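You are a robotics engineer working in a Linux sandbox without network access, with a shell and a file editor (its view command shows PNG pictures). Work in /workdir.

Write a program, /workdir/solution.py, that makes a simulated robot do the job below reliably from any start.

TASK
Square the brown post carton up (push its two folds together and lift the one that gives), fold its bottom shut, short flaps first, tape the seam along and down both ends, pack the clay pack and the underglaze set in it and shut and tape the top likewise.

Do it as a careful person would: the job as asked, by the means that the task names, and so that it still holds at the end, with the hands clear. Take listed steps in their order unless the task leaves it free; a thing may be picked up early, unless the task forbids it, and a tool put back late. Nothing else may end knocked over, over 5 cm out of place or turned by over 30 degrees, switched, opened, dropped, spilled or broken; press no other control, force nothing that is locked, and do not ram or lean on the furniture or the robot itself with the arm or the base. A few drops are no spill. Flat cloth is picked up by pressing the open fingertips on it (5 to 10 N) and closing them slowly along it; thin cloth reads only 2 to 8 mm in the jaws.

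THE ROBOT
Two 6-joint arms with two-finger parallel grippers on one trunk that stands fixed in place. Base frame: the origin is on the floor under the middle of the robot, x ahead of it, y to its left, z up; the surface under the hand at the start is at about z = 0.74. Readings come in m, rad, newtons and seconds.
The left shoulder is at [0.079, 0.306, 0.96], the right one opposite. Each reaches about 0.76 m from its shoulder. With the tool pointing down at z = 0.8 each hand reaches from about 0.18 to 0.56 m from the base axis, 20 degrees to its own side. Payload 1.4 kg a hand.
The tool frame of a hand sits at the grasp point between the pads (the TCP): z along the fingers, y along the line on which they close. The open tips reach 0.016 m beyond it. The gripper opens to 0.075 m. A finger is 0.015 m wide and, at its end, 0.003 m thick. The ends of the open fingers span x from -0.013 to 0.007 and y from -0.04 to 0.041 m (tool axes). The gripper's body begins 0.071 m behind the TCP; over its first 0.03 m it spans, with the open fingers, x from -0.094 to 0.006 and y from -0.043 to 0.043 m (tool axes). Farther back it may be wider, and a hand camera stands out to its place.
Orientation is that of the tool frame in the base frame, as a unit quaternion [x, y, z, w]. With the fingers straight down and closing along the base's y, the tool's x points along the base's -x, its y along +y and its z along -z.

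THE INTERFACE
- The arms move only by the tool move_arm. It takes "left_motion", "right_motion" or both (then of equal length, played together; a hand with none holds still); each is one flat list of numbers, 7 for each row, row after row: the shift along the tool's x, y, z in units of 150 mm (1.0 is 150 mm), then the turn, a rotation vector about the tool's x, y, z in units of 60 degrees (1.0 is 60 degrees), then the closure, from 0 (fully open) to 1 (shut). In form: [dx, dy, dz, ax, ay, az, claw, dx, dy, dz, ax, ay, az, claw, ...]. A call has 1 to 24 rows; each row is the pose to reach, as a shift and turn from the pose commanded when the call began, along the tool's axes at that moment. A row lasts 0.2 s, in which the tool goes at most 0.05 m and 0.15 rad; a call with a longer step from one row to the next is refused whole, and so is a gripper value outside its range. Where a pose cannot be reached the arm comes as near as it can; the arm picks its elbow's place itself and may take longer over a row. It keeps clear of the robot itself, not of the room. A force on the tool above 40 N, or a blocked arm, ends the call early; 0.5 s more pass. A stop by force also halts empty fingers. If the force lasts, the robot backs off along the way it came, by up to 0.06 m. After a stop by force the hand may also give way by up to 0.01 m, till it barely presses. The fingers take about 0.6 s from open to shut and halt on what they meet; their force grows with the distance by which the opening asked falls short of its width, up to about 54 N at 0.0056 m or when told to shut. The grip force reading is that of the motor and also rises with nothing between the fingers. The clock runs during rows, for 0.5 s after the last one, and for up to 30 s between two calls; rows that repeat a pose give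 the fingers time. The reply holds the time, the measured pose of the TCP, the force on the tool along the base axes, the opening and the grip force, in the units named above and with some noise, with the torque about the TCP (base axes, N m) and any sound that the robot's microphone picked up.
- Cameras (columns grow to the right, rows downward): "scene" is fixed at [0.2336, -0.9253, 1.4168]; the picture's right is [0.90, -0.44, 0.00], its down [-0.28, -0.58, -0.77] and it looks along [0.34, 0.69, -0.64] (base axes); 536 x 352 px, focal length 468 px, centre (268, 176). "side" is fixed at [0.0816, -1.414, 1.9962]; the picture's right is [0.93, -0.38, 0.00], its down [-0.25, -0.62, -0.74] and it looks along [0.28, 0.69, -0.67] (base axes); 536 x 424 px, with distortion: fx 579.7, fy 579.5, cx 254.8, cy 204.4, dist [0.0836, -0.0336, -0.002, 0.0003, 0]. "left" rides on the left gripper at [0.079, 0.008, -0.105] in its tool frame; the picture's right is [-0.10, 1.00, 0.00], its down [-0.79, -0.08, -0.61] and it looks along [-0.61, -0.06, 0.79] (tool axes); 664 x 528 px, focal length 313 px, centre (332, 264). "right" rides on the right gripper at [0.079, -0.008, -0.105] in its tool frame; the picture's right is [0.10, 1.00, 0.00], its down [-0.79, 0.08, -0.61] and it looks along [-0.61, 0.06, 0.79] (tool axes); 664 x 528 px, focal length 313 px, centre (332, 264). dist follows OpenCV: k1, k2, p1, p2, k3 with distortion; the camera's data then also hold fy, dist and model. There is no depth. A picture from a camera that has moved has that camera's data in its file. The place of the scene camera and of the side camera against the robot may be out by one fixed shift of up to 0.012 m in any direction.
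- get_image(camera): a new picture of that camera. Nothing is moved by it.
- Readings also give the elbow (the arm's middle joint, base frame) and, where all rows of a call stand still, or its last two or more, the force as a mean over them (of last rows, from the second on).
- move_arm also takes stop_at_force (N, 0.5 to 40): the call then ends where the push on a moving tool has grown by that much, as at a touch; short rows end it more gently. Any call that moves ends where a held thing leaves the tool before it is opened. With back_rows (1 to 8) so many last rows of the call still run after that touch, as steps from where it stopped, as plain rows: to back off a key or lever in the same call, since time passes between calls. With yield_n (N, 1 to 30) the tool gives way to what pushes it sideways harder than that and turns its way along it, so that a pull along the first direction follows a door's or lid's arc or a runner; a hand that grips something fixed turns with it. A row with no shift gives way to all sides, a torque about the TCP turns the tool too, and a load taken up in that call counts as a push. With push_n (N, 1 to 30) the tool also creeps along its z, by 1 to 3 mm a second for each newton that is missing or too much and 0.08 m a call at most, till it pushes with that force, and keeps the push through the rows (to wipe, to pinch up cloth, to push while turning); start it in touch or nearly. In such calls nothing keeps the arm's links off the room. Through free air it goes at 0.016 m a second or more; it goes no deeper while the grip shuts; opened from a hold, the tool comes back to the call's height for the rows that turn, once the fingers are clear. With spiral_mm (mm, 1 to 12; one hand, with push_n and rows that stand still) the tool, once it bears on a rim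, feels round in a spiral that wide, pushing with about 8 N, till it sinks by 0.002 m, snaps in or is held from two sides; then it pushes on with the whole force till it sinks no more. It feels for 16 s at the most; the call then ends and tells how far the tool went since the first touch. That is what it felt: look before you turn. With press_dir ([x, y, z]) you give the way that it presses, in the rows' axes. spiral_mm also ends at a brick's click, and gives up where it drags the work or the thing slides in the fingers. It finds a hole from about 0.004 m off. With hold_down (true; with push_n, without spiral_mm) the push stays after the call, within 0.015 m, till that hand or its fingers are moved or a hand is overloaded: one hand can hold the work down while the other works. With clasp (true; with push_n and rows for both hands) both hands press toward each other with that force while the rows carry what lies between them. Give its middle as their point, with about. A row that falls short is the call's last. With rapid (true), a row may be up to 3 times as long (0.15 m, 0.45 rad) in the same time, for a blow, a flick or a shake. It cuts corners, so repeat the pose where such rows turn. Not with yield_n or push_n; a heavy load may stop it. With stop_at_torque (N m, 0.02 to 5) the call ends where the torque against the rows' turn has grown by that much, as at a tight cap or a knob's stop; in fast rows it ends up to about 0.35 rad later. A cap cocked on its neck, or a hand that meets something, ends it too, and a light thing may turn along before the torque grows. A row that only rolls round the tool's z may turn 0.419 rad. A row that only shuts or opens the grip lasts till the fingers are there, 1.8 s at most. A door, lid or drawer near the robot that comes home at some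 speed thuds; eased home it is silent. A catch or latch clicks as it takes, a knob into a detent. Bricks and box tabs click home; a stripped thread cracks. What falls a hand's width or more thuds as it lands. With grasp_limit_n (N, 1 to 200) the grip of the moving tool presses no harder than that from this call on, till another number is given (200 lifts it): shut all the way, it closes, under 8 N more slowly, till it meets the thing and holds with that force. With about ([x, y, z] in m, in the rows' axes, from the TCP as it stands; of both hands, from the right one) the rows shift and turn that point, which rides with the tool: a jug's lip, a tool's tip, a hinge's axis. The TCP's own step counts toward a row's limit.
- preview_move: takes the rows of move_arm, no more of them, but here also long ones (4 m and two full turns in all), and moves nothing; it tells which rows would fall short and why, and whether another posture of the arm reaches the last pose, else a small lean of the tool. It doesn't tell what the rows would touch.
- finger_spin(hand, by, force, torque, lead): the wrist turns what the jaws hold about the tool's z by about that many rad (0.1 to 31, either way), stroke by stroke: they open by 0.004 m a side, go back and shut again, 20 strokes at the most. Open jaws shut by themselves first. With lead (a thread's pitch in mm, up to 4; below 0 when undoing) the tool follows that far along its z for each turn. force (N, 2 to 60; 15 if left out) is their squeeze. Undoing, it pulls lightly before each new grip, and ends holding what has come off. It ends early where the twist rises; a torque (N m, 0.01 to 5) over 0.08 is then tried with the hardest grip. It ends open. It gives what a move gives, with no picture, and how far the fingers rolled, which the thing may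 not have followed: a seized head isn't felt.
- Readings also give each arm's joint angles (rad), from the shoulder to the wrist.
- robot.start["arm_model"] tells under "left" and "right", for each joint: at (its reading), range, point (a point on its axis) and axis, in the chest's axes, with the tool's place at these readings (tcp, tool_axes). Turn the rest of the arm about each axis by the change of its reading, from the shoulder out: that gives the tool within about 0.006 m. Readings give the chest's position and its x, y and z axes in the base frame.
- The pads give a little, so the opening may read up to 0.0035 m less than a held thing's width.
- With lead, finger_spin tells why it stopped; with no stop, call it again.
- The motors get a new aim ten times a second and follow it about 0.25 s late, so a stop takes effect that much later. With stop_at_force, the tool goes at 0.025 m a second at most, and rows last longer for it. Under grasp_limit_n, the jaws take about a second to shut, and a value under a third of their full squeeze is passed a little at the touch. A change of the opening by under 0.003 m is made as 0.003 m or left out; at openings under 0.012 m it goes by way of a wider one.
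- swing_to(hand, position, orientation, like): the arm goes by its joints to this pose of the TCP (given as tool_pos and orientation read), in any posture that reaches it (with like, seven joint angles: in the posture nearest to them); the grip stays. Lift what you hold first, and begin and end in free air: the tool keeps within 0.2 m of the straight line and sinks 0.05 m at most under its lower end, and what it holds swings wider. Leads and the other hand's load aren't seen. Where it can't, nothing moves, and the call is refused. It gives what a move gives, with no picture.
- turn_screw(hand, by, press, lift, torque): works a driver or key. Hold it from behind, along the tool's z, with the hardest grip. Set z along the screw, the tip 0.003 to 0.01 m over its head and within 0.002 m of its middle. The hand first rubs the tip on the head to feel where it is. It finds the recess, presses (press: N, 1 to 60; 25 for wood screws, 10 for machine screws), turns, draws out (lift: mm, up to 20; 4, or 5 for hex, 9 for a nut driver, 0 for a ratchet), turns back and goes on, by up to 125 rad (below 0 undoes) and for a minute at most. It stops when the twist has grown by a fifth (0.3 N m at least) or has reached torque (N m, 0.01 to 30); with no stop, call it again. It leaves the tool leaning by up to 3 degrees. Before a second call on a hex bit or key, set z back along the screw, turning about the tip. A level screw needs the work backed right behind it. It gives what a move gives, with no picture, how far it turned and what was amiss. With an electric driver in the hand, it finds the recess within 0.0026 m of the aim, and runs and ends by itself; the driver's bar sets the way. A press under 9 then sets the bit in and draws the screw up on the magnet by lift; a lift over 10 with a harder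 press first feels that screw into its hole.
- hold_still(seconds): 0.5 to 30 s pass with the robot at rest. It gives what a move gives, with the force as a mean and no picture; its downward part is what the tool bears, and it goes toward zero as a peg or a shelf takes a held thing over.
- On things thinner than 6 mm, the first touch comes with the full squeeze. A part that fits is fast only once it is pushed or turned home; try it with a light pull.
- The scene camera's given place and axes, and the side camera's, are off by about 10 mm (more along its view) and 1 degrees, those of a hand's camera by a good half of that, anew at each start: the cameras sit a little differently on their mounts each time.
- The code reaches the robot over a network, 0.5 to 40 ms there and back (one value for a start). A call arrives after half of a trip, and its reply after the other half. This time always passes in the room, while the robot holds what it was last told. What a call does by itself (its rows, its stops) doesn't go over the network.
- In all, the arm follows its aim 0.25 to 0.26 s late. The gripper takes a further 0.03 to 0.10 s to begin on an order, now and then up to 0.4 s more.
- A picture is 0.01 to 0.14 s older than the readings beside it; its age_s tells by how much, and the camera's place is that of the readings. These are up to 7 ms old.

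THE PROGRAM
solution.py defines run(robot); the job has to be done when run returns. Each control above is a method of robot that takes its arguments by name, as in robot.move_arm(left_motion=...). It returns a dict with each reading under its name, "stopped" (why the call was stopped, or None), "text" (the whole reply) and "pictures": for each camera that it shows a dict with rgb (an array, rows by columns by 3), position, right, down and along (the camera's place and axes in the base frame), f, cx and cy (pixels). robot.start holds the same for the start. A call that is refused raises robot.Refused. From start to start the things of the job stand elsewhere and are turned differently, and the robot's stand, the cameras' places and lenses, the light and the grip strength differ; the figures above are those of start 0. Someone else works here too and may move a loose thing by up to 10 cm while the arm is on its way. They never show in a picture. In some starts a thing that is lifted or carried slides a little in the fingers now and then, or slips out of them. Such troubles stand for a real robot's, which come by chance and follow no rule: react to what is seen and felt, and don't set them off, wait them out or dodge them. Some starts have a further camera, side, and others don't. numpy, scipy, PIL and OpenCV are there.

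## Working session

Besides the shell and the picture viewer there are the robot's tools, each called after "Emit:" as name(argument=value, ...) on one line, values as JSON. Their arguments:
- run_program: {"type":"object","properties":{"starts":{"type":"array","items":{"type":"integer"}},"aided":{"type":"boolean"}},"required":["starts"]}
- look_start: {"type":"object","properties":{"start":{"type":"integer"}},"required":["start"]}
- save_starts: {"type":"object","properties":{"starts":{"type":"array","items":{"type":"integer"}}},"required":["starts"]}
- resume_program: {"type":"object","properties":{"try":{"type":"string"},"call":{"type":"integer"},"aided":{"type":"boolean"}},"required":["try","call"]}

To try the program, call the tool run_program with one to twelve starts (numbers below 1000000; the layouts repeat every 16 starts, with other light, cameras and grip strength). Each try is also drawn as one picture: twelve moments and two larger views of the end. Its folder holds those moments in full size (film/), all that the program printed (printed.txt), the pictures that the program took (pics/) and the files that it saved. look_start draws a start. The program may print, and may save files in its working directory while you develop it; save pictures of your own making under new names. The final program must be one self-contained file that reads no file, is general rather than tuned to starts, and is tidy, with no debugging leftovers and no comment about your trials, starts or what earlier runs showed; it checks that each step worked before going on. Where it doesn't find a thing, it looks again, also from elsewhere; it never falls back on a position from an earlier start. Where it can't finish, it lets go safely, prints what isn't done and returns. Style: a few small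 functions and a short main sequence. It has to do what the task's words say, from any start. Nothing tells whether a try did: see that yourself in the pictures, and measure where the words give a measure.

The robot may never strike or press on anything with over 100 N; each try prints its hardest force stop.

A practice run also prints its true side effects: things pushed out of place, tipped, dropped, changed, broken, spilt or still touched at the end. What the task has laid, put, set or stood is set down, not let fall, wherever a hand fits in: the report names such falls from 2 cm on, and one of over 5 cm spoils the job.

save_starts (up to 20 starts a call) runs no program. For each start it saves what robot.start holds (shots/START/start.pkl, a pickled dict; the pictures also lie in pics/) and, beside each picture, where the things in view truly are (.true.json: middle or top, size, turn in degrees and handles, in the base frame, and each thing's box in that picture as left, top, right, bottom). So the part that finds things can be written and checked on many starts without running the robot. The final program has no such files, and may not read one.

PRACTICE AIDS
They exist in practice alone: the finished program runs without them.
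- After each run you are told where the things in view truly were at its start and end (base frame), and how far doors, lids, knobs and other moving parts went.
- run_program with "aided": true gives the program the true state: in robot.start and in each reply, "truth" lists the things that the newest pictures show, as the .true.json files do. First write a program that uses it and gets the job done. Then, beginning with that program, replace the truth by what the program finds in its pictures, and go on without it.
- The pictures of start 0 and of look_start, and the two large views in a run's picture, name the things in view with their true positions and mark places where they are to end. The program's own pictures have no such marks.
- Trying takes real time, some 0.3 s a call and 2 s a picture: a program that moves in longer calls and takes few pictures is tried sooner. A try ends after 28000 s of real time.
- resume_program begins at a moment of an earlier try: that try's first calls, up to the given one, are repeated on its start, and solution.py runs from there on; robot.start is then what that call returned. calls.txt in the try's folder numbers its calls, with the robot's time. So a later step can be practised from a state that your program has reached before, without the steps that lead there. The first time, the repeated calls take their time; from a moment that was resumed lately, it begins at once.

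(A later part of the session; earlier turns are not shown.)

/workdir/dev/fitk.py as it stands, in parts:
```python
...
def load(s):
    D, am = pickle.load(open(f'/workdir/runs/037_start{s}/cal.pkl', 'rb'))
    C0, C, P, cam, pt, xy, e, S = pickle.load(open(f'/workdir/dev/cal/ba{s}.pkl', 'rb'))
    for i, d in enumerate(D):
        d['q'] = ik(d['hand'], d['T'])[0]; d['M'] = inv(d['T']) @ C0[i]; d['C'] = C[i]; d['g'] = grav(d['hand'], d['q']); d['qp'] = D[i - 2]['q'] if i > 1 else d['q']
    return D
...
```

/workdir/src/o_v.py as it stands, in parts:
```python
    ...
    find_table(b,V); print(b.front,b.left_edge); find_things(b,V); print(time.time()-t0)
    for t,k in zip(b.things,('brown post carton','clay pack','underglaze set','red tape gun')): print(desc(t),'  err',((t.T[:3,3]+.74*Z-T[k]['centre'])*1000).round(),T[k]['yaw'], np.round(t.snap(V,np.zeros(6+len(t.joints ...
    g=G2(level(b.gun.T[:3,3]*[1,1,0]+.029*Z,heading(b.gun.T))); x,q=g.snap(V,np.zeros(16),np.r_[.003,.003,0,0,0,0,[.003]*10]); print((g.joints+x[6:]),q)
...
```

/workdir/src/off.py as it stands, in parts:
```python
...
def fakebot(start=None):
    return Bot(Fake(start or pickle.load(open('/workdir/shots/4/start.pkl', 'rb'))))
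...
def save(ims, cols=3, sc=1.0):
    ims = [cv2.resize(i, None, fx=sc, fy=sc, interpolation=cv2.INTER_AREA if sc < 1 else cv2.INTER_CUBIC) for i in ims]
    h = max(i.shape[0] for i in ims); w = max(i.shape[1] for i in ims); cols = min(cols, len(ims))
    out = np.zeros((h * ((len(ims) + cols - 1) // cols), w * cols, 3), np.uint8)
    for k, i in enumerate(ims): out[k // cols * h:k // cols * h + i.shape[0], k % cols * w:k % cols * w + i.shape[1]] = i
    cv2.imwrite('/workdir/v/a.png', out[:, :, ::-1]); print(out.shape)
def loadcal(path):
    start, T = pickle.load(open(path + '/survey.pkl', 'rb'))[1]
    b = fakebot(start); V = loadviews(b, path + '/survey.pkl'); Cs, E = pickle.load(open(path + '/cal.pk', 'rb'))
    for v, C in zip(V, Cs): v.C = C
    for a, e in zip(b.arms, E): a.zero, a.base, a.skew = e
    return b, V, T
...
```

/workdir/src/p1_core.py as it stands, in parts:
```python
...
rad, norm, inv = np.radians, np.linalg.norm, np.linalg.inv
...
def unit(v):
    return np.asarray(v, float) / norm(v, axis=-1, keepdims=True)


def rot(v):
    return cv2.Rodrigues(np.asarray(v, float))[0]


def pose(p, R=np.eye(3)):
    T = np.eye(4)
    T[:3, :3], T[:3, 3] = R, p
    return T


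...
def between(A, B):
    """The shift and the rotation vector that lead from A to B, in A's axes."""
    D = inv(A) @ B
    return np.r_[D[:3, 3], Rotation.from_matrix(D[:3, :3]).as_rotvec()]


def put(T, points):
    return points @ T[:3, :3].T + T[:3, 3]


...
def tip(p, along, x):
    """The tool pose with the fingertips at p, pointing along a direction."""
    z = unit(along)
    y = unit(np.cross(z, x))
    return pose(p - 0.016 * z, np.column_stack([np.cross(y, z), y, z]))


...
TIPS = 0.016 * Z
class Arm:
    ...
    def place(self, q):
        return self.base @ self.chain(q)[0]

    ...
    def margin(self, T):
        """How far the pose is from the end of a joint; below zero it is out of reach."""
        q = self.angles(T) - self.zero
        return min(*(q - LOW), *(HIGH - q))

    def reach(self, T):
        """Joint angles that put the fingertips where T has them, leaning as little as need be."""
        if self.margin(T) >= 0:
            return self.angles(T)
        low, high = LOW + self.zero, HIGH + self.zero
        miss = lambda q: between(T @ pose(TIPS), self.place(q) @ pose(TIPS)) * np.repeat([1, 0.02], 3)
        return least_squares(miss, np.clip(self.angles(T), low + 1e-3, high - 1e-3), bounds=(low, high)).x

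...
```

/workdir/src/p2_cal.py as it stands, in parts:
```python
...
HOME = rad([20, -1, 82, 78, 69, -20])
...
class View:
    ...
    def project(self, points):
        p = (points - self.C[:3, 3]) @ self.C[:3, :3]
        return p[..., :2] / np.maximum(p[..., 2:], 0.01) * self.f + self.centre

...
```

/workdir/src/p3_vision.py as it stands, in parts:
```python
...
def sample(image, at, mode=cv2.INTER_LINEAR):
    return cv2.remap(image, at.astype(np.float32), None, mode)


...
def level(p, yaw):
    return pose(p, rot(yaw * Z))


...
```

View /workdir/v/a.png

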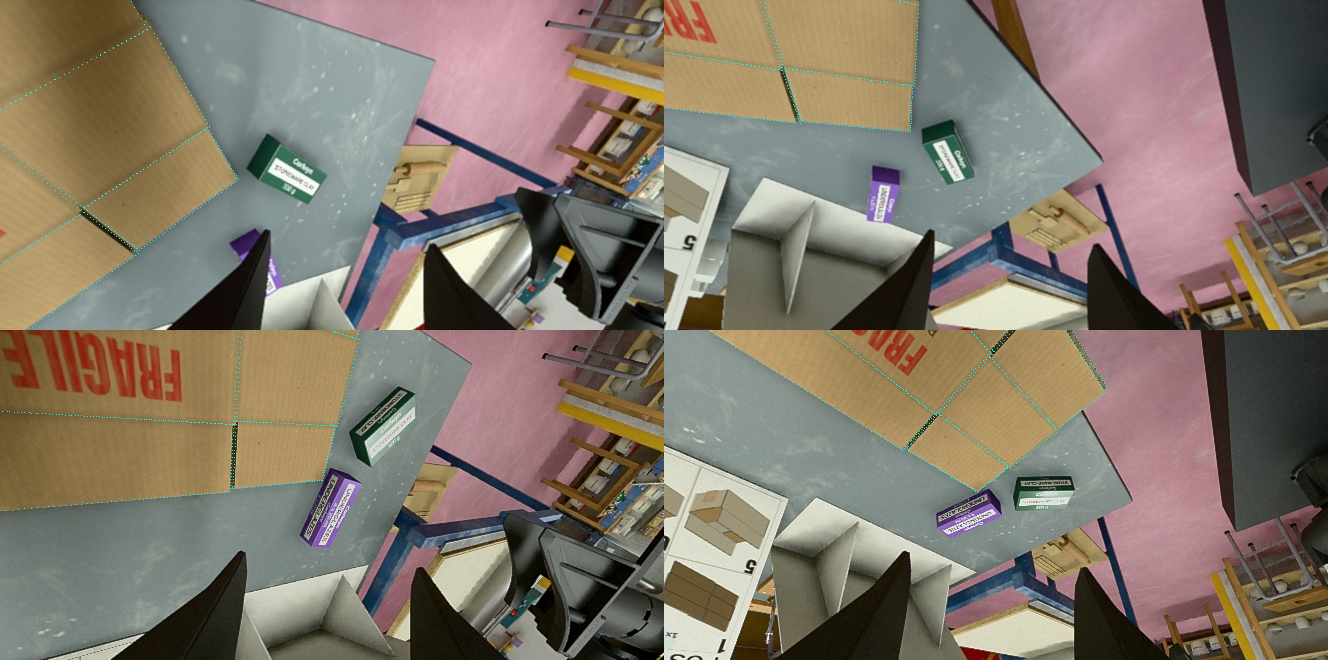

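```bash
cd /workdir/src; cat > o_lay.py <<'E'
from off import *
import json
L=[]
ims=[]
for s in range(16):
    T={}
    for f in glob.glob(f'/workdir/shots/{s}/**/*.true.json',recursive=True):
        d=json.load(open(f)); d=d if isinstance(d,list) else d.get('things',d)
        for t in d: T[t['name']]=t
    g=lambda k:(T[k]['centre'][:2]+[T[k]['yaw']]) if k in T else None
    L.append({k:g(k) for k in ('brown post carton','clay pack','underglaze set','red tape gun','mould leaflet','carton leaflet')}); print(s,*L[-1].values())
    im=np.full((210,420,3),255,np.uint8); P=lambda p:np.c_[(0.65-p[:,1])*280,(0.9-p[:,0])*280].astype(np.int32)
    for k,box,col in (('brown post carton',(-.113,.263,-.127,.127),(200,150,80)),('clay pack',(-.05,.05,-.026,.026),(0,120,0)),('underglaze set',(-.06,.06,-.023,.023),(130,0,200)),('red tape gun',(-.153,.153,-.06,.06),(255,0,0)),('mould leaflet',(-.21,.21,-.096,.096),(200,200,200)),('carton leaflet',(-.21,.21,-.096,.096),(200,200,200))):
        if L[-1][k]:
            x,y,a=L[-1][k]; cv2.fillPoly(im,[P(put(level([x,y,0],rad(a)),np.array([[box[i],box[j],0] for i,j in ((0,2),(1,2),(1,3),(0,3))])))],col)
    for y in np.arange(-.8,.61,.2):
        for x in (.2,.4,.6,.8): cv2.circle(im,tuple(map(int,P(np.array([[x,y]]))[0])),1+2*int(abs(y)<.01),(0,0,0),-1)
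    cv2.putText(im,str(s),(5,20),0,.6,(0,0,0)); im[-1]=im[:,-1]=0; ims.append(im)
pickle.dump(L,open('lay.pk','wb')); save(ims,4,0.85)
E
python3 o_lay.py
```

```text
0 [0.484, -0.213, -57.0] [0.518, 0.013, 63.0] [0.677, -0.013, 25.0] [0.53, -0.615, 9.0] None None
1 [0.477, -0.072, -81.0] [0.678, 0.081, 160.0] [0.514, 0.229, -112.0] [0.557, -0.564, 15.0] None None
2 [0.49, -0.216, -79.0] [0.457, -0.005, 34.0] [0.485, 0.131, -155.0] [0.461, -0.655, 31.0] None None
3 [0.525, -0.16, -90.0] [0.399, 0.032, 96.0] [0.585, 0.172, 21.0] [0.554, -0.581, 10.0] None None
4 [0.503, -0.067, -91.0] [0.441, 0.291, -136.0] [0.432, 0.163, 16.0] [0.511, -0.511, 27.0] None None
5 [0.422, -0.138, -101.0] [0.401, 0.082, 168.0] [0.43, 0.246, 173.0] None None None
6 [0.502, -0.086, -76.0] [0.5, 0.28, -119.0] [0.577, 0.129, 162.0] [0.508, -0.452, 18.0] None None
7 [0.432, -0.096, -58.0] [0.42, 0.115, 57.0] [0.615, 0.062, 113.0] [0.508, -0.523, 10.0] None None
8 None [0.524, 0.088, -119.0] [0.494, -0.014, 177.0] None None None
9 [0.483, -0.185, -93.0] [0.453, 0.053, -46.0] [0.576, 0.015, 119.0] None None None
10 [0.43, -0.066, -70.0] [0.43, 0.115, 165.0] [0.553, 0.243, 86.0] [0.498, -0.466, 10.0] None None
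11 [0.517, -0.246, -94.0] [0.418, -0.023, -97.0] [0.531, 0.0, -34.0] [0.511, -0.646, 28.0] None None
12 [0.533, -0.058, -105.0] [0.56, 0.15, -116.0] [0.531, 0.261, -173.0] [0.496, -0.396, 7.0] None None
13 [0.395, -0.012, -85.0] [0.42, 0.187, 137.0] [0.554, 0.132, -10.0] None None None
14 [0.525, -0.16, -90.0] [0.425, 0.108, -178.0] [0.613, 0.065, -118.0] None None None
15 [0.506, -0.104, -93.0] [0.538, 0.24, 9.0] [0.505, 0.097, 74.0] [0.553, -0.535, 3.0] None None
(712, 1428, 3)
```

View /workdir/v/a.png

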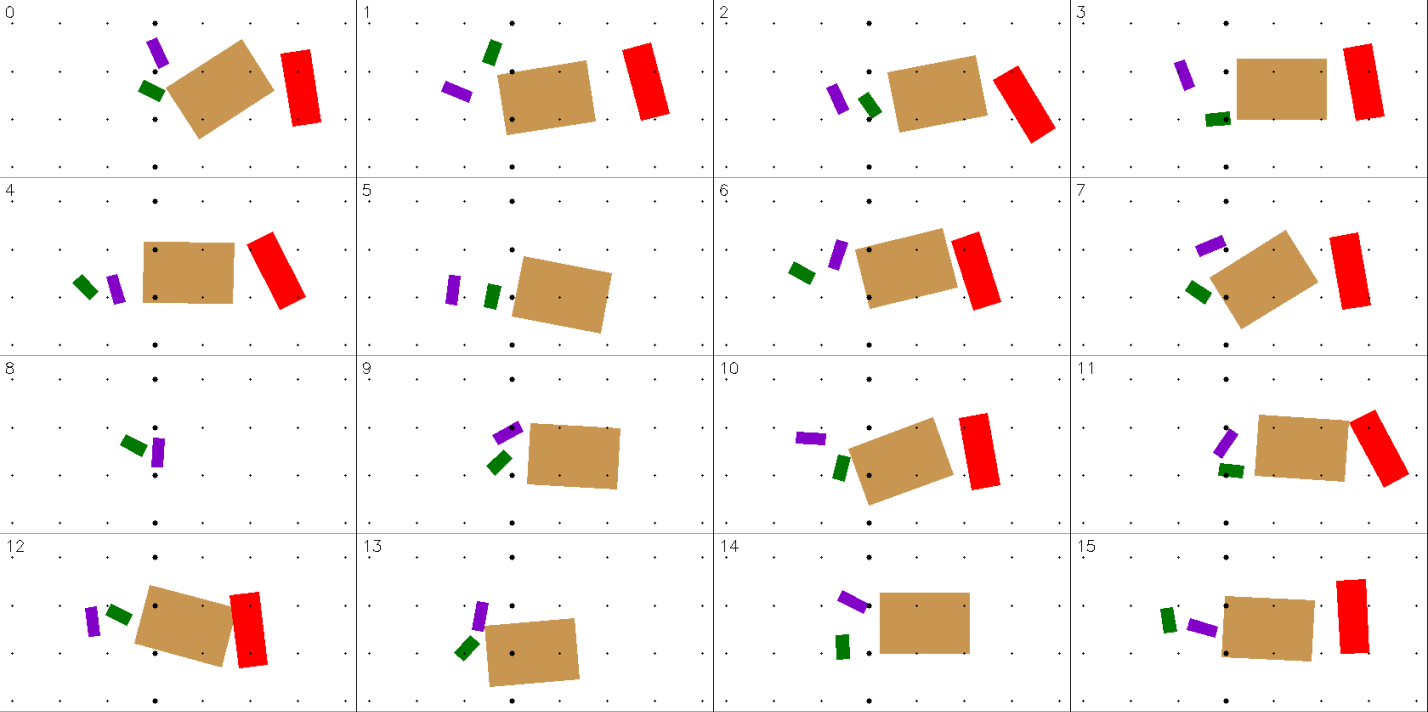

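```bash
cd /workdir; cat dev/h8.py dev/h9.py dev/t2.py; for r in 034 035 036; do echo "## $r"; grep -v "^time\|bb=" runs/${r}_start4/printed.txt | tail -22 | cut -c1-200; ls runs/${r}_start4/film | tr '\n' ' '; done; cat dev/mon.py
```

```text
def run(robot):
    b = begin(robot); R, L = b.R, b.L; R.load = LOAD
    def see(tag, cams=('scene',)): print(tag, 'roller', roller(R), 'F', R.F, 'LF', L.F); t = truth(b, cams); show(t, tag); return t
    c, u = b.S['c'], b.S['u']; s = -u
    G = lambda a, z, l: gun(c + a * s + z * Z, s, rad(l))
    def go(*A, F): glide(b, R, *[G(*a) for a in A], F=F, at=AT, step=0.008, turn=0.05)
    L.claw = 0.0
    glide(b, L, moved(L.T, 0.1 * Y), *arc(L, camera_pose('left', [0.62, 0.12, 0.95], [0.44, -0.1, 0.88]), moved(L.T, 0.1 * Y))); b.look('left')
    go((0.16, 0.85, 60), F=0 * Z); see('off', ('scene', 'side')); b.look('left')
    go((0.18, 0.90, 30), F=0 * Z); see('off'); b.look('left')
    go((0.18, 1.0, 0), F=0 * Z); see('off', ('scene', 'side')); b.look('left')
def run(robot):
    b = begin(robot); R, L = b.R, b.L; R.load = LOAD
    def see(tag, cams=('side',)): print(tag, 'roller', roller(R), 'F', R.F, 'LF', L.F); t = truth(b, cams); print('   ', t['red tape gun']['centre']); return t
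    c, u = b.S['c'], b.S['u']; s = -u; v = np.cross(Z, u)
    G = lambda a, z, l, o=0: gun(c + a * s + z * Z + o * v, s, rad(l))
    def go(*A, F): glide(b, R, *[G(*a) for a in A], F=F, at=AT, step=0.008, turn=0.05)
    go((-0.02, 0.97, 25), F=0 * Z); see('lifted')
    go((-0.02, 1.0, 25), F=0 * Z); see('lifted')
    go((-0.02, 1.03, 25), F=0 * Z); see('lifted')
    go((-0.02, 1.06, 25), F=0 * Z); see('lifted')
    go((-0.16, 1.0, 0), F=0 * Z)
    go((-0.16, 0.85, -10, -0.003), (-0.13, 0.85, -10, -0.003), F=0 * Z)
    for f in (3, 4.5, 6, 8):
        go((-0.124, 0.85, -10, -0.003), F=f * s); print('f', f)
        go((-0.124, 0.87, -10, -0.003), F=f * s)
        go((-0.124, 0.89, -10, -0.003), F=f * s); see('up')
        go((-0.14, 0.89, -10, -0.003), (-0.14, 0.85, -10, -0.003), F=0 * s)
    go((-0.15, 0.96, 0), (-0.08, 0.96, 0), F=0 * s); see('off')
def pinch(p, u, phi, gam=0.0):
    v = np.cross(Z, u); d = np.cos(phi) * v - np.sin(phi) * Z
    return pose(p, aim(np.cos(gam) * d - np.sin(gam) * u, u))
def run(robot):
    b = begin(robot); R, L = b.R, b.L
    u = unit([0.017, -1, 0]); v = np.cross(Z, u); p = np.array([0.41, -0.004, 0.897])
    R.claw = 0.0
    G = pinch(p, u, rad(8))
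    glide(b, L, moved(L.T, 0.1 * Z - 0.03 * X), moved(L.T, 0.13 * Z + 0.35 * Y))
    glide(b, R, moved(R.T, 0.06 * Z - 0.1 * X), pinch(p - 0.07 * v - 0.2 * Y + 0.02 * Z, u, rad(30)), moved(G, -0.06 * v)); b.look('right')
    settle(b, R, G); b.look('right')
    R.claw = 1.0; b.play(R=[R.cmd] * 5); st(b, 'pinch'); print(R.width); show(truth(b, ['scene']))
    R.load = (0.11, np.array([0, 0, 0.1]))
    p1 = np.array([0.39, -0.05, 1.0])
    for s in (0.25, 0.5, 0.75, 1):
        glide(b, R, pinch(p + (p1 - p) * np.array([s, s, np.sin(s * np.pi / 2)]), u, rad(8 + 76 * s)), step=0.015, turn=0.07); st(b, s); show(truth(b, ['scene']))
    glide(b, R, pinch(p1 + [0.02, 0, -0.01], u, rad(90)), pinch(p1 + [0.03, 0, -0.025], u, rad(92)), step=0.005, turn=0.07); st(b); show(truth(b, ['scene']))
    R.load = None
    ck(b, 'held')
    R.claw = 0.5; b.play(R=[R.cmd] * 5); glide(b, R, moved(R.T, 0.06 * Z), moved(R.T, 0.08 * Z - 0.2 * Y - 0.1 * X))
    t = truth(b, ['scene', 'side']); show(t)
    for k in t.values(): print(k['name'], k.get('centre'))
    ck(b, 'up')
## 034
NOTE 218 left hand out of reach, approached as far as the arm can: row 1 (row 1: the arm would meet the other arm; short by 0.006 m and 0.087 rad)
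NOTE 220 right hand out of reach, approached as far as the arm can: row 1 (row 1: the arm would meet the other arm; short by 0.023 m and 0.087 rad)
off roller [ 0.4376 -0.094   0.8451] F [-0.2 -6.1 -1.1] LF [-2.3  3.9 -3.1]
NOTE 224 right hand out of reach, approached as far as the arm can: row 9 (row 9: the arm would meet the other arm; short by 0.007 m and 0.035 rad)
off roller [ 0.4408 -0.1073  0.8424] F [-0.1  0.6 -4.8] LF [-2.4  0.3 -0.9]
off roller [ 0.4283 -0.1463  0.8472] F [-3.7 -5.9 -8.5] LF [ 4.9 10.8  3.6]
00_422s.png 01_446s.png 02_446s.png 03_469s.png 04_494s.png 05_494s.png 06_510s.png 07_510s.png 08_512s.png 09_517s.png 10_517s.png 11_517s.png ## 035
lifted roller [ 0.4416 -0.2308  0.9689] F [-0.2 -1.8 -6.3] LF [-2.6  1.7 12.7]
back roller [ 0.4405 -0.3717  0.9981] F [-0.9  1.2 -6.2] LF [-1.5  2.3 13.3]
pressed roller [ 0.4587 -0.3257  0.854 ] F [-0.2 -9.3 -3.9] LF [-1.1  2.6 13.9]
up roller [ 0.456  -0.3248  0.8671] F [ 2.  -7.  -4.9] LF [-1.7  2.1 14. ]
up roller [ 0.4542 -0.3252  0.8865] F [ 2.7 -7.4 -4.3] LF [-2.3  2.7 12.5]
off roller [ 0.4427 -0.2917  0.9615] F [ 3.1 -0.6 -0.4] LF [-1.6  2.1 13.5]
CK x 220
00_422s.png 01_422s.png 02_446s.png 03_446s.png 04_469s.png 05_469s.png 06_483s.png 07_483s.png 08_491s.png 09_491s.png 10_507s.png 11_507s.png ## 036
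lifted roller [ 0.4407 -0.2301  1.0591] F [-2.1 -2.4 -7.5] LF [-1.1  2.1 13.5]
    [0.443, -0.217, 1.208]
f 3
up roller [ 0.4344 -0.3326  0.8884] F [-1.1 -1.5 -5.7] LF [-1.9  1.8 13.2]
    [0.437, -0.412, 1.016]
f 4.5
NOTE 222 heard: rip
up roller [ 0.4329 -0.3307  0.8878] F [ 0.3 -3.3 -6.1] LF [-0.6  1.9 13.5]
    [0.436, -0.411, 1.015]
NOTE 224 heard: snap
f 6
NOTE 227 heard: rip
up roller [ 0.4322 -0.3278  0.8887] F [-1.6 -4.9 -6.5] LF [-1.2  1.  13.5]
    [0.436, -0.411, 1.016]
NOTE 229 heard: snap
f 8
NOTE 232 heard: rip
up roller [ 0.4297 -0.324   0.8862] F [-0.2 -5.5 -6.4] LF [-2.1  2.6 14. ]
    [0.435, -0.41, 1.012]
NOTE 234 heard: snap
off roller [ 0.439  -0.2898  0.9595] F [ 0.8 -1.2 -3.2] LF [-1.7  1.6 13.2]
    [0.441, -0.344, 1.098]
00_481s.png 01_481s.png 02_481s.png 03_507s.png 04_507s.png 05_507s.png 06_507s.png 07_507s.png 08_507s.png 09_531s.png 10_531s.png 11_531s.png #!/usr/bin/env python3
"""mon.py run_dir|last pattern[,pattern] [cols] [scale] : montage to v/a.png"""
import sys, glob, cv2, numpy as np, os
d = sys.argv[1]
if d == 'last': d = sorted(glob.glob('/workdir/runs/*'))[-1]
elif not os.path.isdir(d): d = sorted(glob.glob('/workdir/runs/%s*' % d))[-1]
fs = []
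for p in sys.argv[2].split(','):
    sl = slice(None)
    if '@' in p:
        p, s = p.split('@'); sl = slice(*[int(x) if x else None for x in s.split(':')])
    fs += sorted(glob.glob(f'{d}/{p}.png') or glob.glob(f'{d}/pics/*{p}.png'))[sl]
cols = int(sys.argv[3]) if len(sys.argv) > 3 else 3
sc = float(sys.argv[4]) if len(sys.argv) > 4 else 1
crop = [int(x) for x in sys.argv[5].split(',')] if len(sys.argv) > 5 else None
ims = []
for f in fs:
    im = cv2.imread(f)
    if crop: im = im[crop[1]:crop[3], crop[0]:crop[2]]
    im = cv2.resize(im, None, fx=sc, fy=sc, interpolation=cv2.INTER_AREA if sc < 1 else cv2.INTER_CUBIC)
    cv2.putText(im, os.path.basename(f)[:-4], (3, 14), 0, 0.5, (0, 255, 255), 1); ims.append(im)
h = max(i.shape[0] for i in ims); w = max(i.shape[1] for i in ims)
cols = min(cols, len(ims))
out = np.zeros((h * ((len(ims) + cols - 1) // cols), w * cols, 3), np.uint8)
for k, i in enumerate(ims): out[k // cols * h:k // cols * h + i.shape[0], k % cols * w:k % cols * w + i.shape[1]] = i
cv2.imwrite('/workdir/v/a.png', out); print(d, len(ims), out.shape)
```

```bash
cd /workdir; ls runs/034_start4/pics runs/035_start4/pics| tr '\n' ' '; grep -h "heard" runs/034_start4/printed.txt; python3 - <<'E'
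import cv2,glob,numpy as np
fs=sorted(glob.glob('/workdir/runs/034_start4/pics/*left.png'))[-3:]+sorted(glob.glob('/workdir/runs/034_start4/film/*.png'))[-1:]+sorted(glob.glob('/workdir/runs/036_start4/film/*.png'))[-1:]
ims=[cv2.resize(cv2.imread(f),(520,400)) for f in fs]
ims.append(cv2.resize(cv2.imread('/workdir/start0/pics/000_scene.png'),(520,400)))
cv2.imwrite('/workdir/v/a.png',np.vstack([np.hstack(ims[:3]),np.hstack(ims[3:])]))
E
```

```text
runs/034_start4/pics: 259_left.json 259_left.png 263_left.json 263_left.png 265_scene.json 265_scene.png 266_side.json 266_side.png 267_left.json 267_left.png 269_scene.json 269_scene.png 270_left.json 270_left.png 273_scene.json 273_scene.png 274_side.json 274_side.png 275_left.json 275_left.png  runs/035_start4/pics: 245_left.json 245_left.png 247_scene.json 247_scene.png 248_side.json 248_side.png 251_scene.json 251_scene.png 252_side.json 252_side.png 256_side.json 256_side.png 258_side.json 258_side.png 260_side.json 260_side.png 263_side.json 263_side.png 
```

View /workdir/v/a.png

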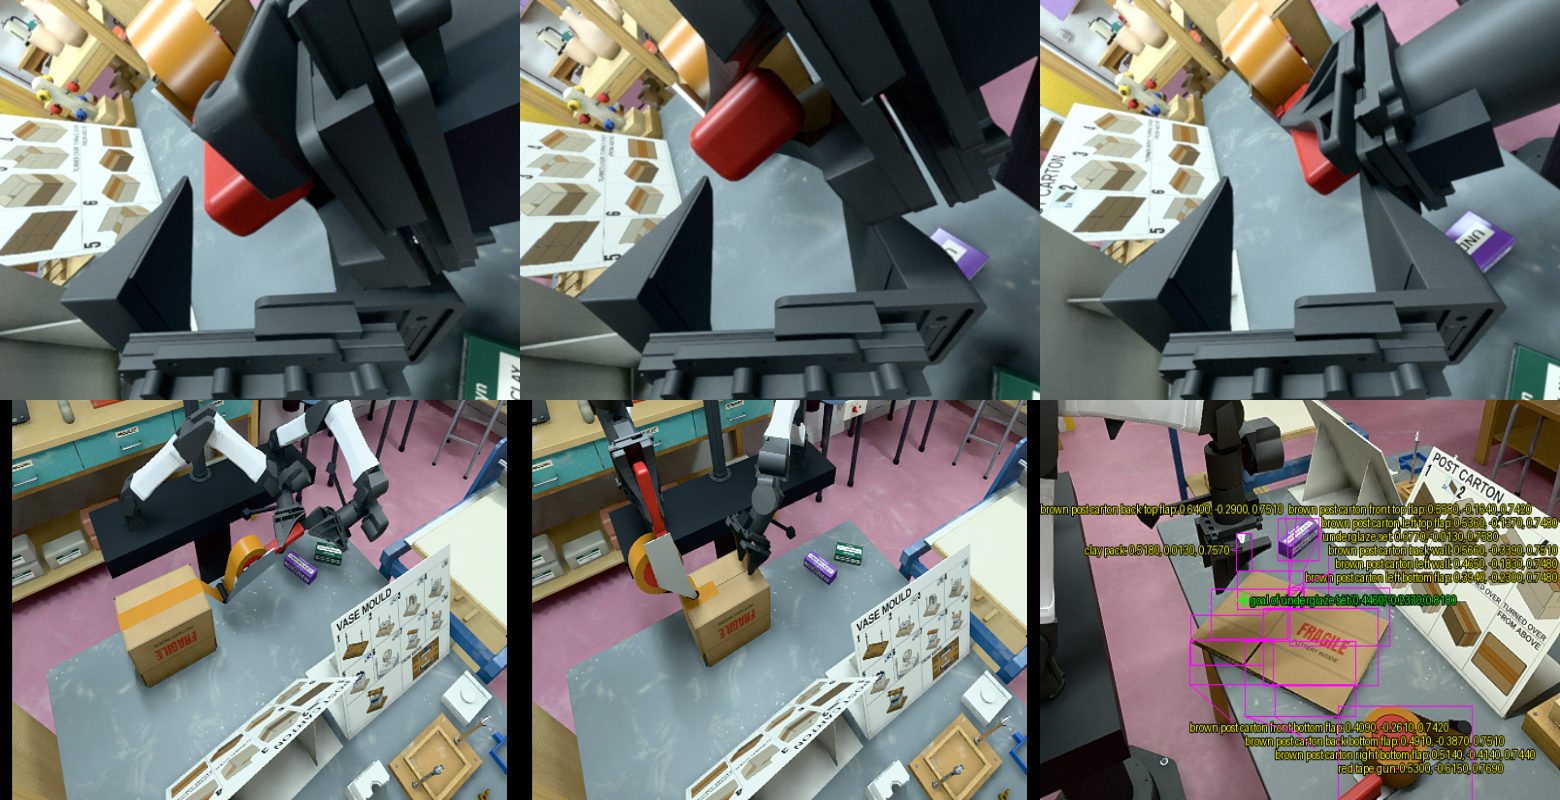

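```bash
cd /workdir; python3 - <<'E'
import cv2,glob,numpy as np,json
best=[]
for f in glob.glob('/workdir/shots/*/**/*.true.json',recursive=True)+glob.glob('/workdir/pics/**/*.true.json',recursive=True):
    d=json.load(open(f)); d=d if isinstance(d,list) else d.get('things',d)
    for t in d:
        if t['name']=='carton leaflet' and 'box' in t:
            b=t['box']; best.append(((b[2]-b[0])*(b[3]-b[1]),f,b))
print(sorted(best)[-5:])
E
cd src; cat > o_leaf.py <<'E'
from off import *
ims=[]
for p in ('039_start8','039_start13'):
    b,V,T=loadcal('/workdir/runs/'+p); c=np.array(T['carton leaflet']['centre'])-.74*Z; yaw=rad(T['carton leaflet']['yaw'])
    u=rot(yaw*Z)@X; v=np.cross(Z,u); up=unit(Z*0.265+v*0.12)
    s,t=np.meshgrid(np.arange(-.25,.25,.0008),np.arange(.18,-.18,-.0008)); P=c-0.035*v+s[...,None]*u+t[...,None]*up
    sc=[(sample(w.free,w.project(P),0).mean()*abs(unit(w.C[:3,3]-c)@np.cross(u,up))/norm(w.C[:3,3]-c),i) for i,w in enumerate(V)]
    for _,i in sorted(sc)[-2:]: ims.append(sample(V[i].rgb,V[i].project(P),cv2.INTER_CUBIC))
save(ims,2)
E
python3 o_leaf.py
```

```text
[]Traceback (most recent call last):
  File "/workdir/src/o_leaf.py", line 4, in <module>
    b,V,T=loadcal('/workdir/runs/'+p); c=np.array(T['carton leaflet']['centre'])-.74*Z; yaw=rad(T['carton leaflet']['yaw'])
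                                                  ~^^^^^^^^^^^^^^^^^^
KeyError: 'carton leaflet'
```

View /workdir/v/a.png

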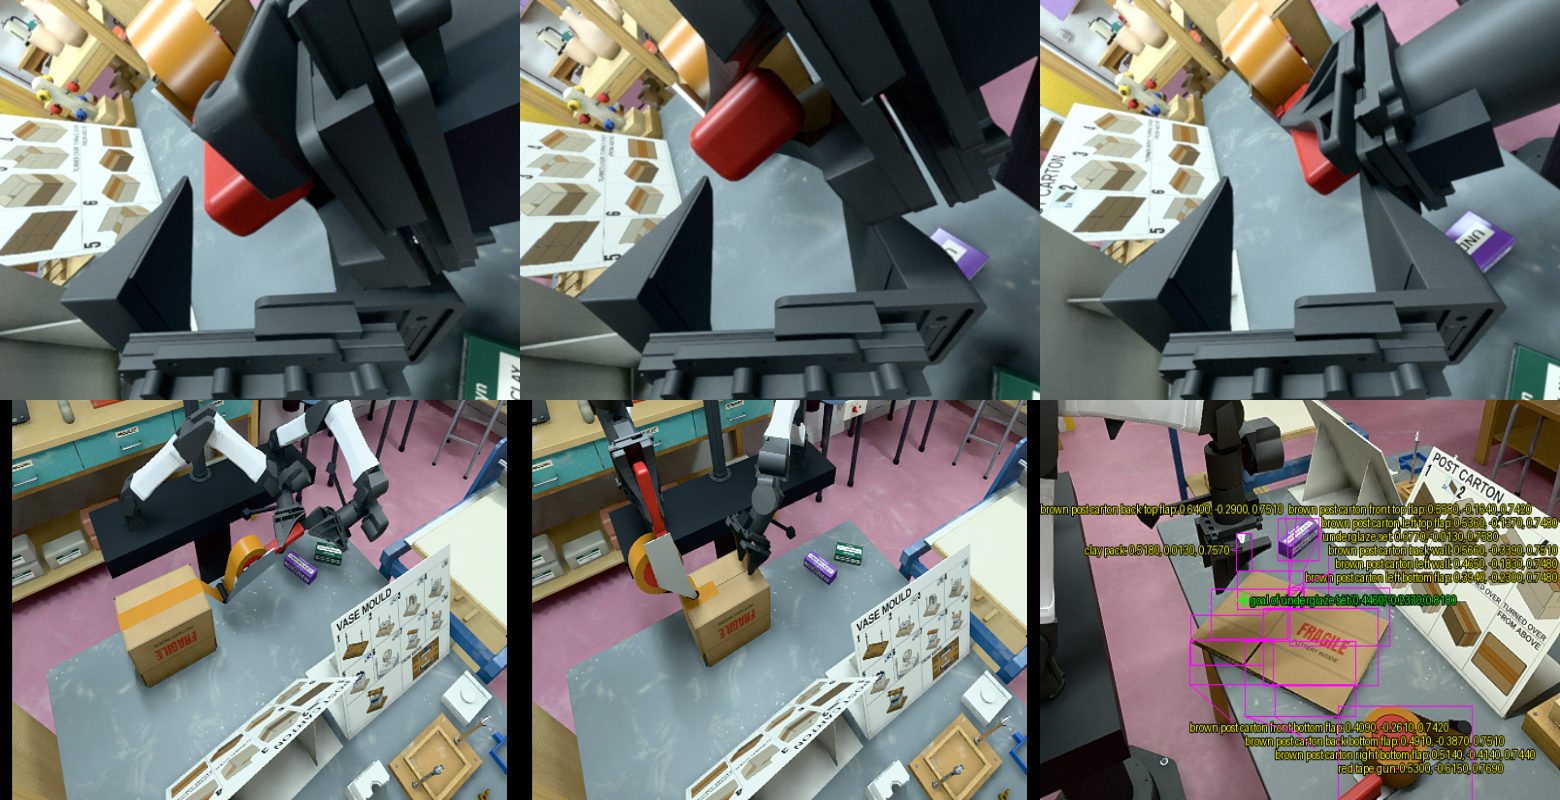

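```bash
cd /workdir/src; sed -i "s/('039_start8','039_start13')/('039_start8',)/; s/\[-2:\]/[-4:]/" o_leaf.py; python3 o_leaf.py
```

```text
(900, 1250, 3)
```

View /workdir/v/a.png

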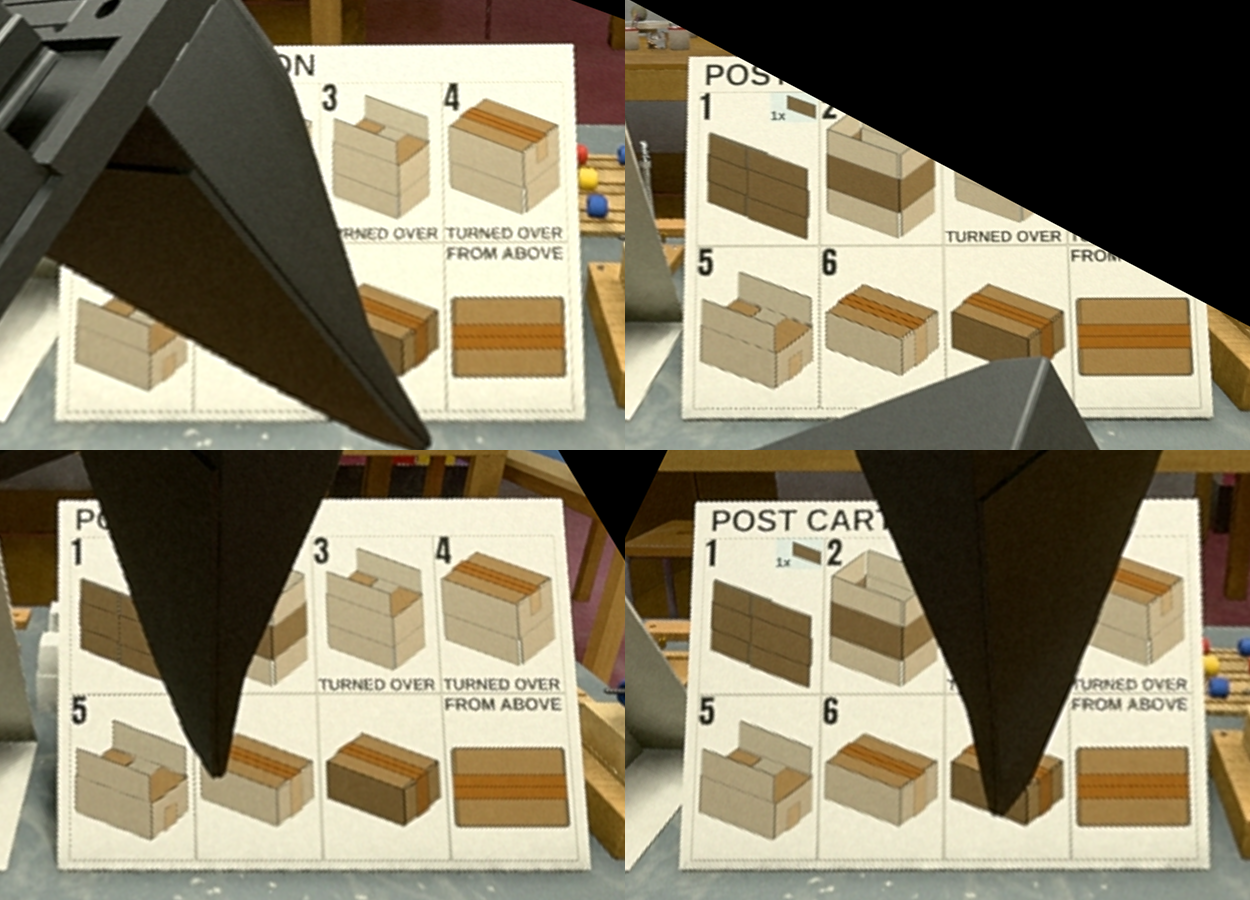

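```bash
cd /workdir/src; cat > o_r.py <<'E'
from off import *
b=fakebot(); L,R=b.arms
print('home', L.place(HOME).round(2))
def grip(alpha=rad(20), gx=-0.07):
    z = np.array([np.sin(alpha), 0, -np.cos(alpha)]); return pose([gx, -0.017, -0.005], np.column_stack([np.cross(-Y, z), -Y, z]))
def gun(u,z,lean):
    Rm=rot(rad(lean)*-Y)@np.column_stack([-Z,np.cross(-Y,-Z),-Y]); return pose(np.array([u,0,z])-Rm@Gun.ROLLER,Rm)@grip()
def lean(a,T):
    d=between(T@pose(TIPS),a.place(a.reach(T))@pose(TIPS)); return int(np.degrees(norm(d[3:]))) if a.margin(T)<0 else -int(np.degrees(a.margin(T)))
print(gun(0,0,25).round(2))
for cx in (.44,.48):
  for cy in (-.2,-.1,0,.06):
    F=level([cx,cy,0],-np.pi/2)
    print(cx,cy,[[lean(R,F@gun(u,top+h,l)) for u,h,l in ((.18,-.04,-10),(.125,-.065,-10),(.125,0,0),(.11,.012,20),(0,.012,25),(-.09,.012,25),(-.09,.1,25))] for top in (.181,.107)])
def clasp(s,phi,beta=35,gap=.113):
    d=np.cos(rad(phi))*Y-np.sin(rad(phi))*Z; return tip(s*gap*X,-s*np.cos(rad(beta))*X+np.sin(rad(beta))*d,-d)
for cx in (.44,.48,.52):
  for cy in (-.15,.05):
    print('tip',cx,cy,[[lean(a,level([cx,cy,z],-np.pi/2)@clasp(a.side,phi)) for phi,z in ((20,.08),(20,.17),(65,.17),(110,.17),(110,.125),(110,.055))] for a in b.arms])
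for phi,beta in ((90,45),(90,60),(70,50)):
 for cx in (.44,.48):
  for cy in (-.15,.05):
    print('yaw',phi,beta,cx,cy,[[lean(a,level([cx,cy,.1],-np.pi/2+rad(y))@clasp(a.side,phi,beta,g)) for g,y in ((.113,-60),(.113,-45),(.113,45),(.113,60),(.078,-45),(.078,45))] for a in b.arms])
E
python3 o_r.py
```

```text
home [[-0.67  0.71  0.19  0.32]
 [ 0.59  0.67 -0.45  0.16]
 [-0.45 -0.19 -0.87  0.35]
 [ 0.    0.    0.    1.  ]]
[[ 0.4  -0.91  0.14 -0.06]
 [-0.34  0.    0.94  0.  ]
 [-0.85 -0.42 -0.31  0.21]
 [ 0.    0.    0.    1.  ]]
0.44 -0.2 [[-48, -44, -59, -60, -39, -29, -19], [-41, -31, -41, -42, -39, -29, -29]]
0.44 -0.1 [[-47, -40, -58, -45, -29, -18, 7], [-32, -26, -41, -45, -29, -23, -10]]
0.44 0 [[-46, -42, -56, -33, -11, 10, 20], [-30, -29, -47, -33, -22, 4, 12]]
0.44 0.06 [[-48, -47, -47, -28, 6, 20, 31], [-33, -34, -47, -28, -1, 13, 22]]
0.48 -0.2 [[-52, -51, -65, -65, -42, -33, -7], [-48, -38, -48, -49, -42, -33, -33]]
0.48 -0.1 [[-53, -46, -64, -49, -32, -6, 9], [-39, -33, -47, -49, -32, -26, 0]]
0.48 0 [[-52, -49, -59, -37, 0, 13, 24], [-38, -36, -54, -37, -25, 6, 14]]
0.48 0.06 [[-54, -54, -51, -32, 8, 24, 36], [-40, -41, -51, -32, 1, 17, 26]]
tip 0.44 -0.15 [[-3, -13, 4, 7, 7, 7], [-9, -9, -25, 7, 3, -2]]
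tip 0.44 0.05 [[-10, -22, -27, -5, -12, -22], [0, -18, -9, -8, -8, -8]]
tip 0.48 -0.15 [[-11, -14, 2, 6, 6, 6], [-10, -10, -25, 9, 6, 2]]
tip 0.48 0.05 [[-17, -23, -27, 0, -5, -14], [-8, -19, -11, -10, -10, -10]]
tip 0.52 -0.15 [[-15, -15, 1, 4, 4, 4], [-12, -12, -25, 12, 10, 7]]
tip 0.52 0.05 [[-24, -24, -27, 4, 1, -1], [-17, -19, -12, -7, -11, -11]]
yaw 90 45 0.44 -0.15 [[41, 24, 47, 29, 21, 49], [29, 10, 24, 35, 16, 19]]
yaw 90 45 0.44 0.05 [[34, 20, 30, 41, 16, 34], [34, 47, 21, 36, 49, 16]]
yaw 90 45 0.48 -0.15 [[49, 32, 52, 34, 29, 53], [31, 13, 31, 43, 18, 25]]
yaw 90 45 0.48 0.05 [[42, 28, 30, 47, 23, 33], [39, 45, 29, 44, 47, 24]]
yaw 90 60 0.44 -0.15 [[37, 22, 47, 29, 19, 49], [31, 13, 15, 24, 18, 10]]
yaw 90 60 0.44 0.05 [[25, 13, 32, 42, 9, 35], [34, 47, 16, 29, 49, 12]]
yaw 90 60 0.48 -0.15 [[44, 30, 52, 34, 27, 53], [32, 14, 22, 33, 19, 17]]
yaw 90 60 0.48 0.05 [[33, 21, 31, 48, 16, 34], [40, 45, 24, 37, 47, 20]]
yaw 70 50 0.44 -0.15 [[28, 11, 55, 27, 8, 55], [31, 11, 12, 23, 17, 6]]
yaw 70 50 0.44 0.05 [[21, 7, 30, 37, 2, 33], [31, 45, 7, 23, 46, 3]]
yaw 70 50 0.48 -0.15 [[36, 19, 52, 32, 16, 52], [31, 13, 19, 32, 17, 13]]
yaw 70 50 0.48 0.05 [[30, 15, 29, 48, 10, 32], [36, 42, 15, 31, 44, 11]]
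```

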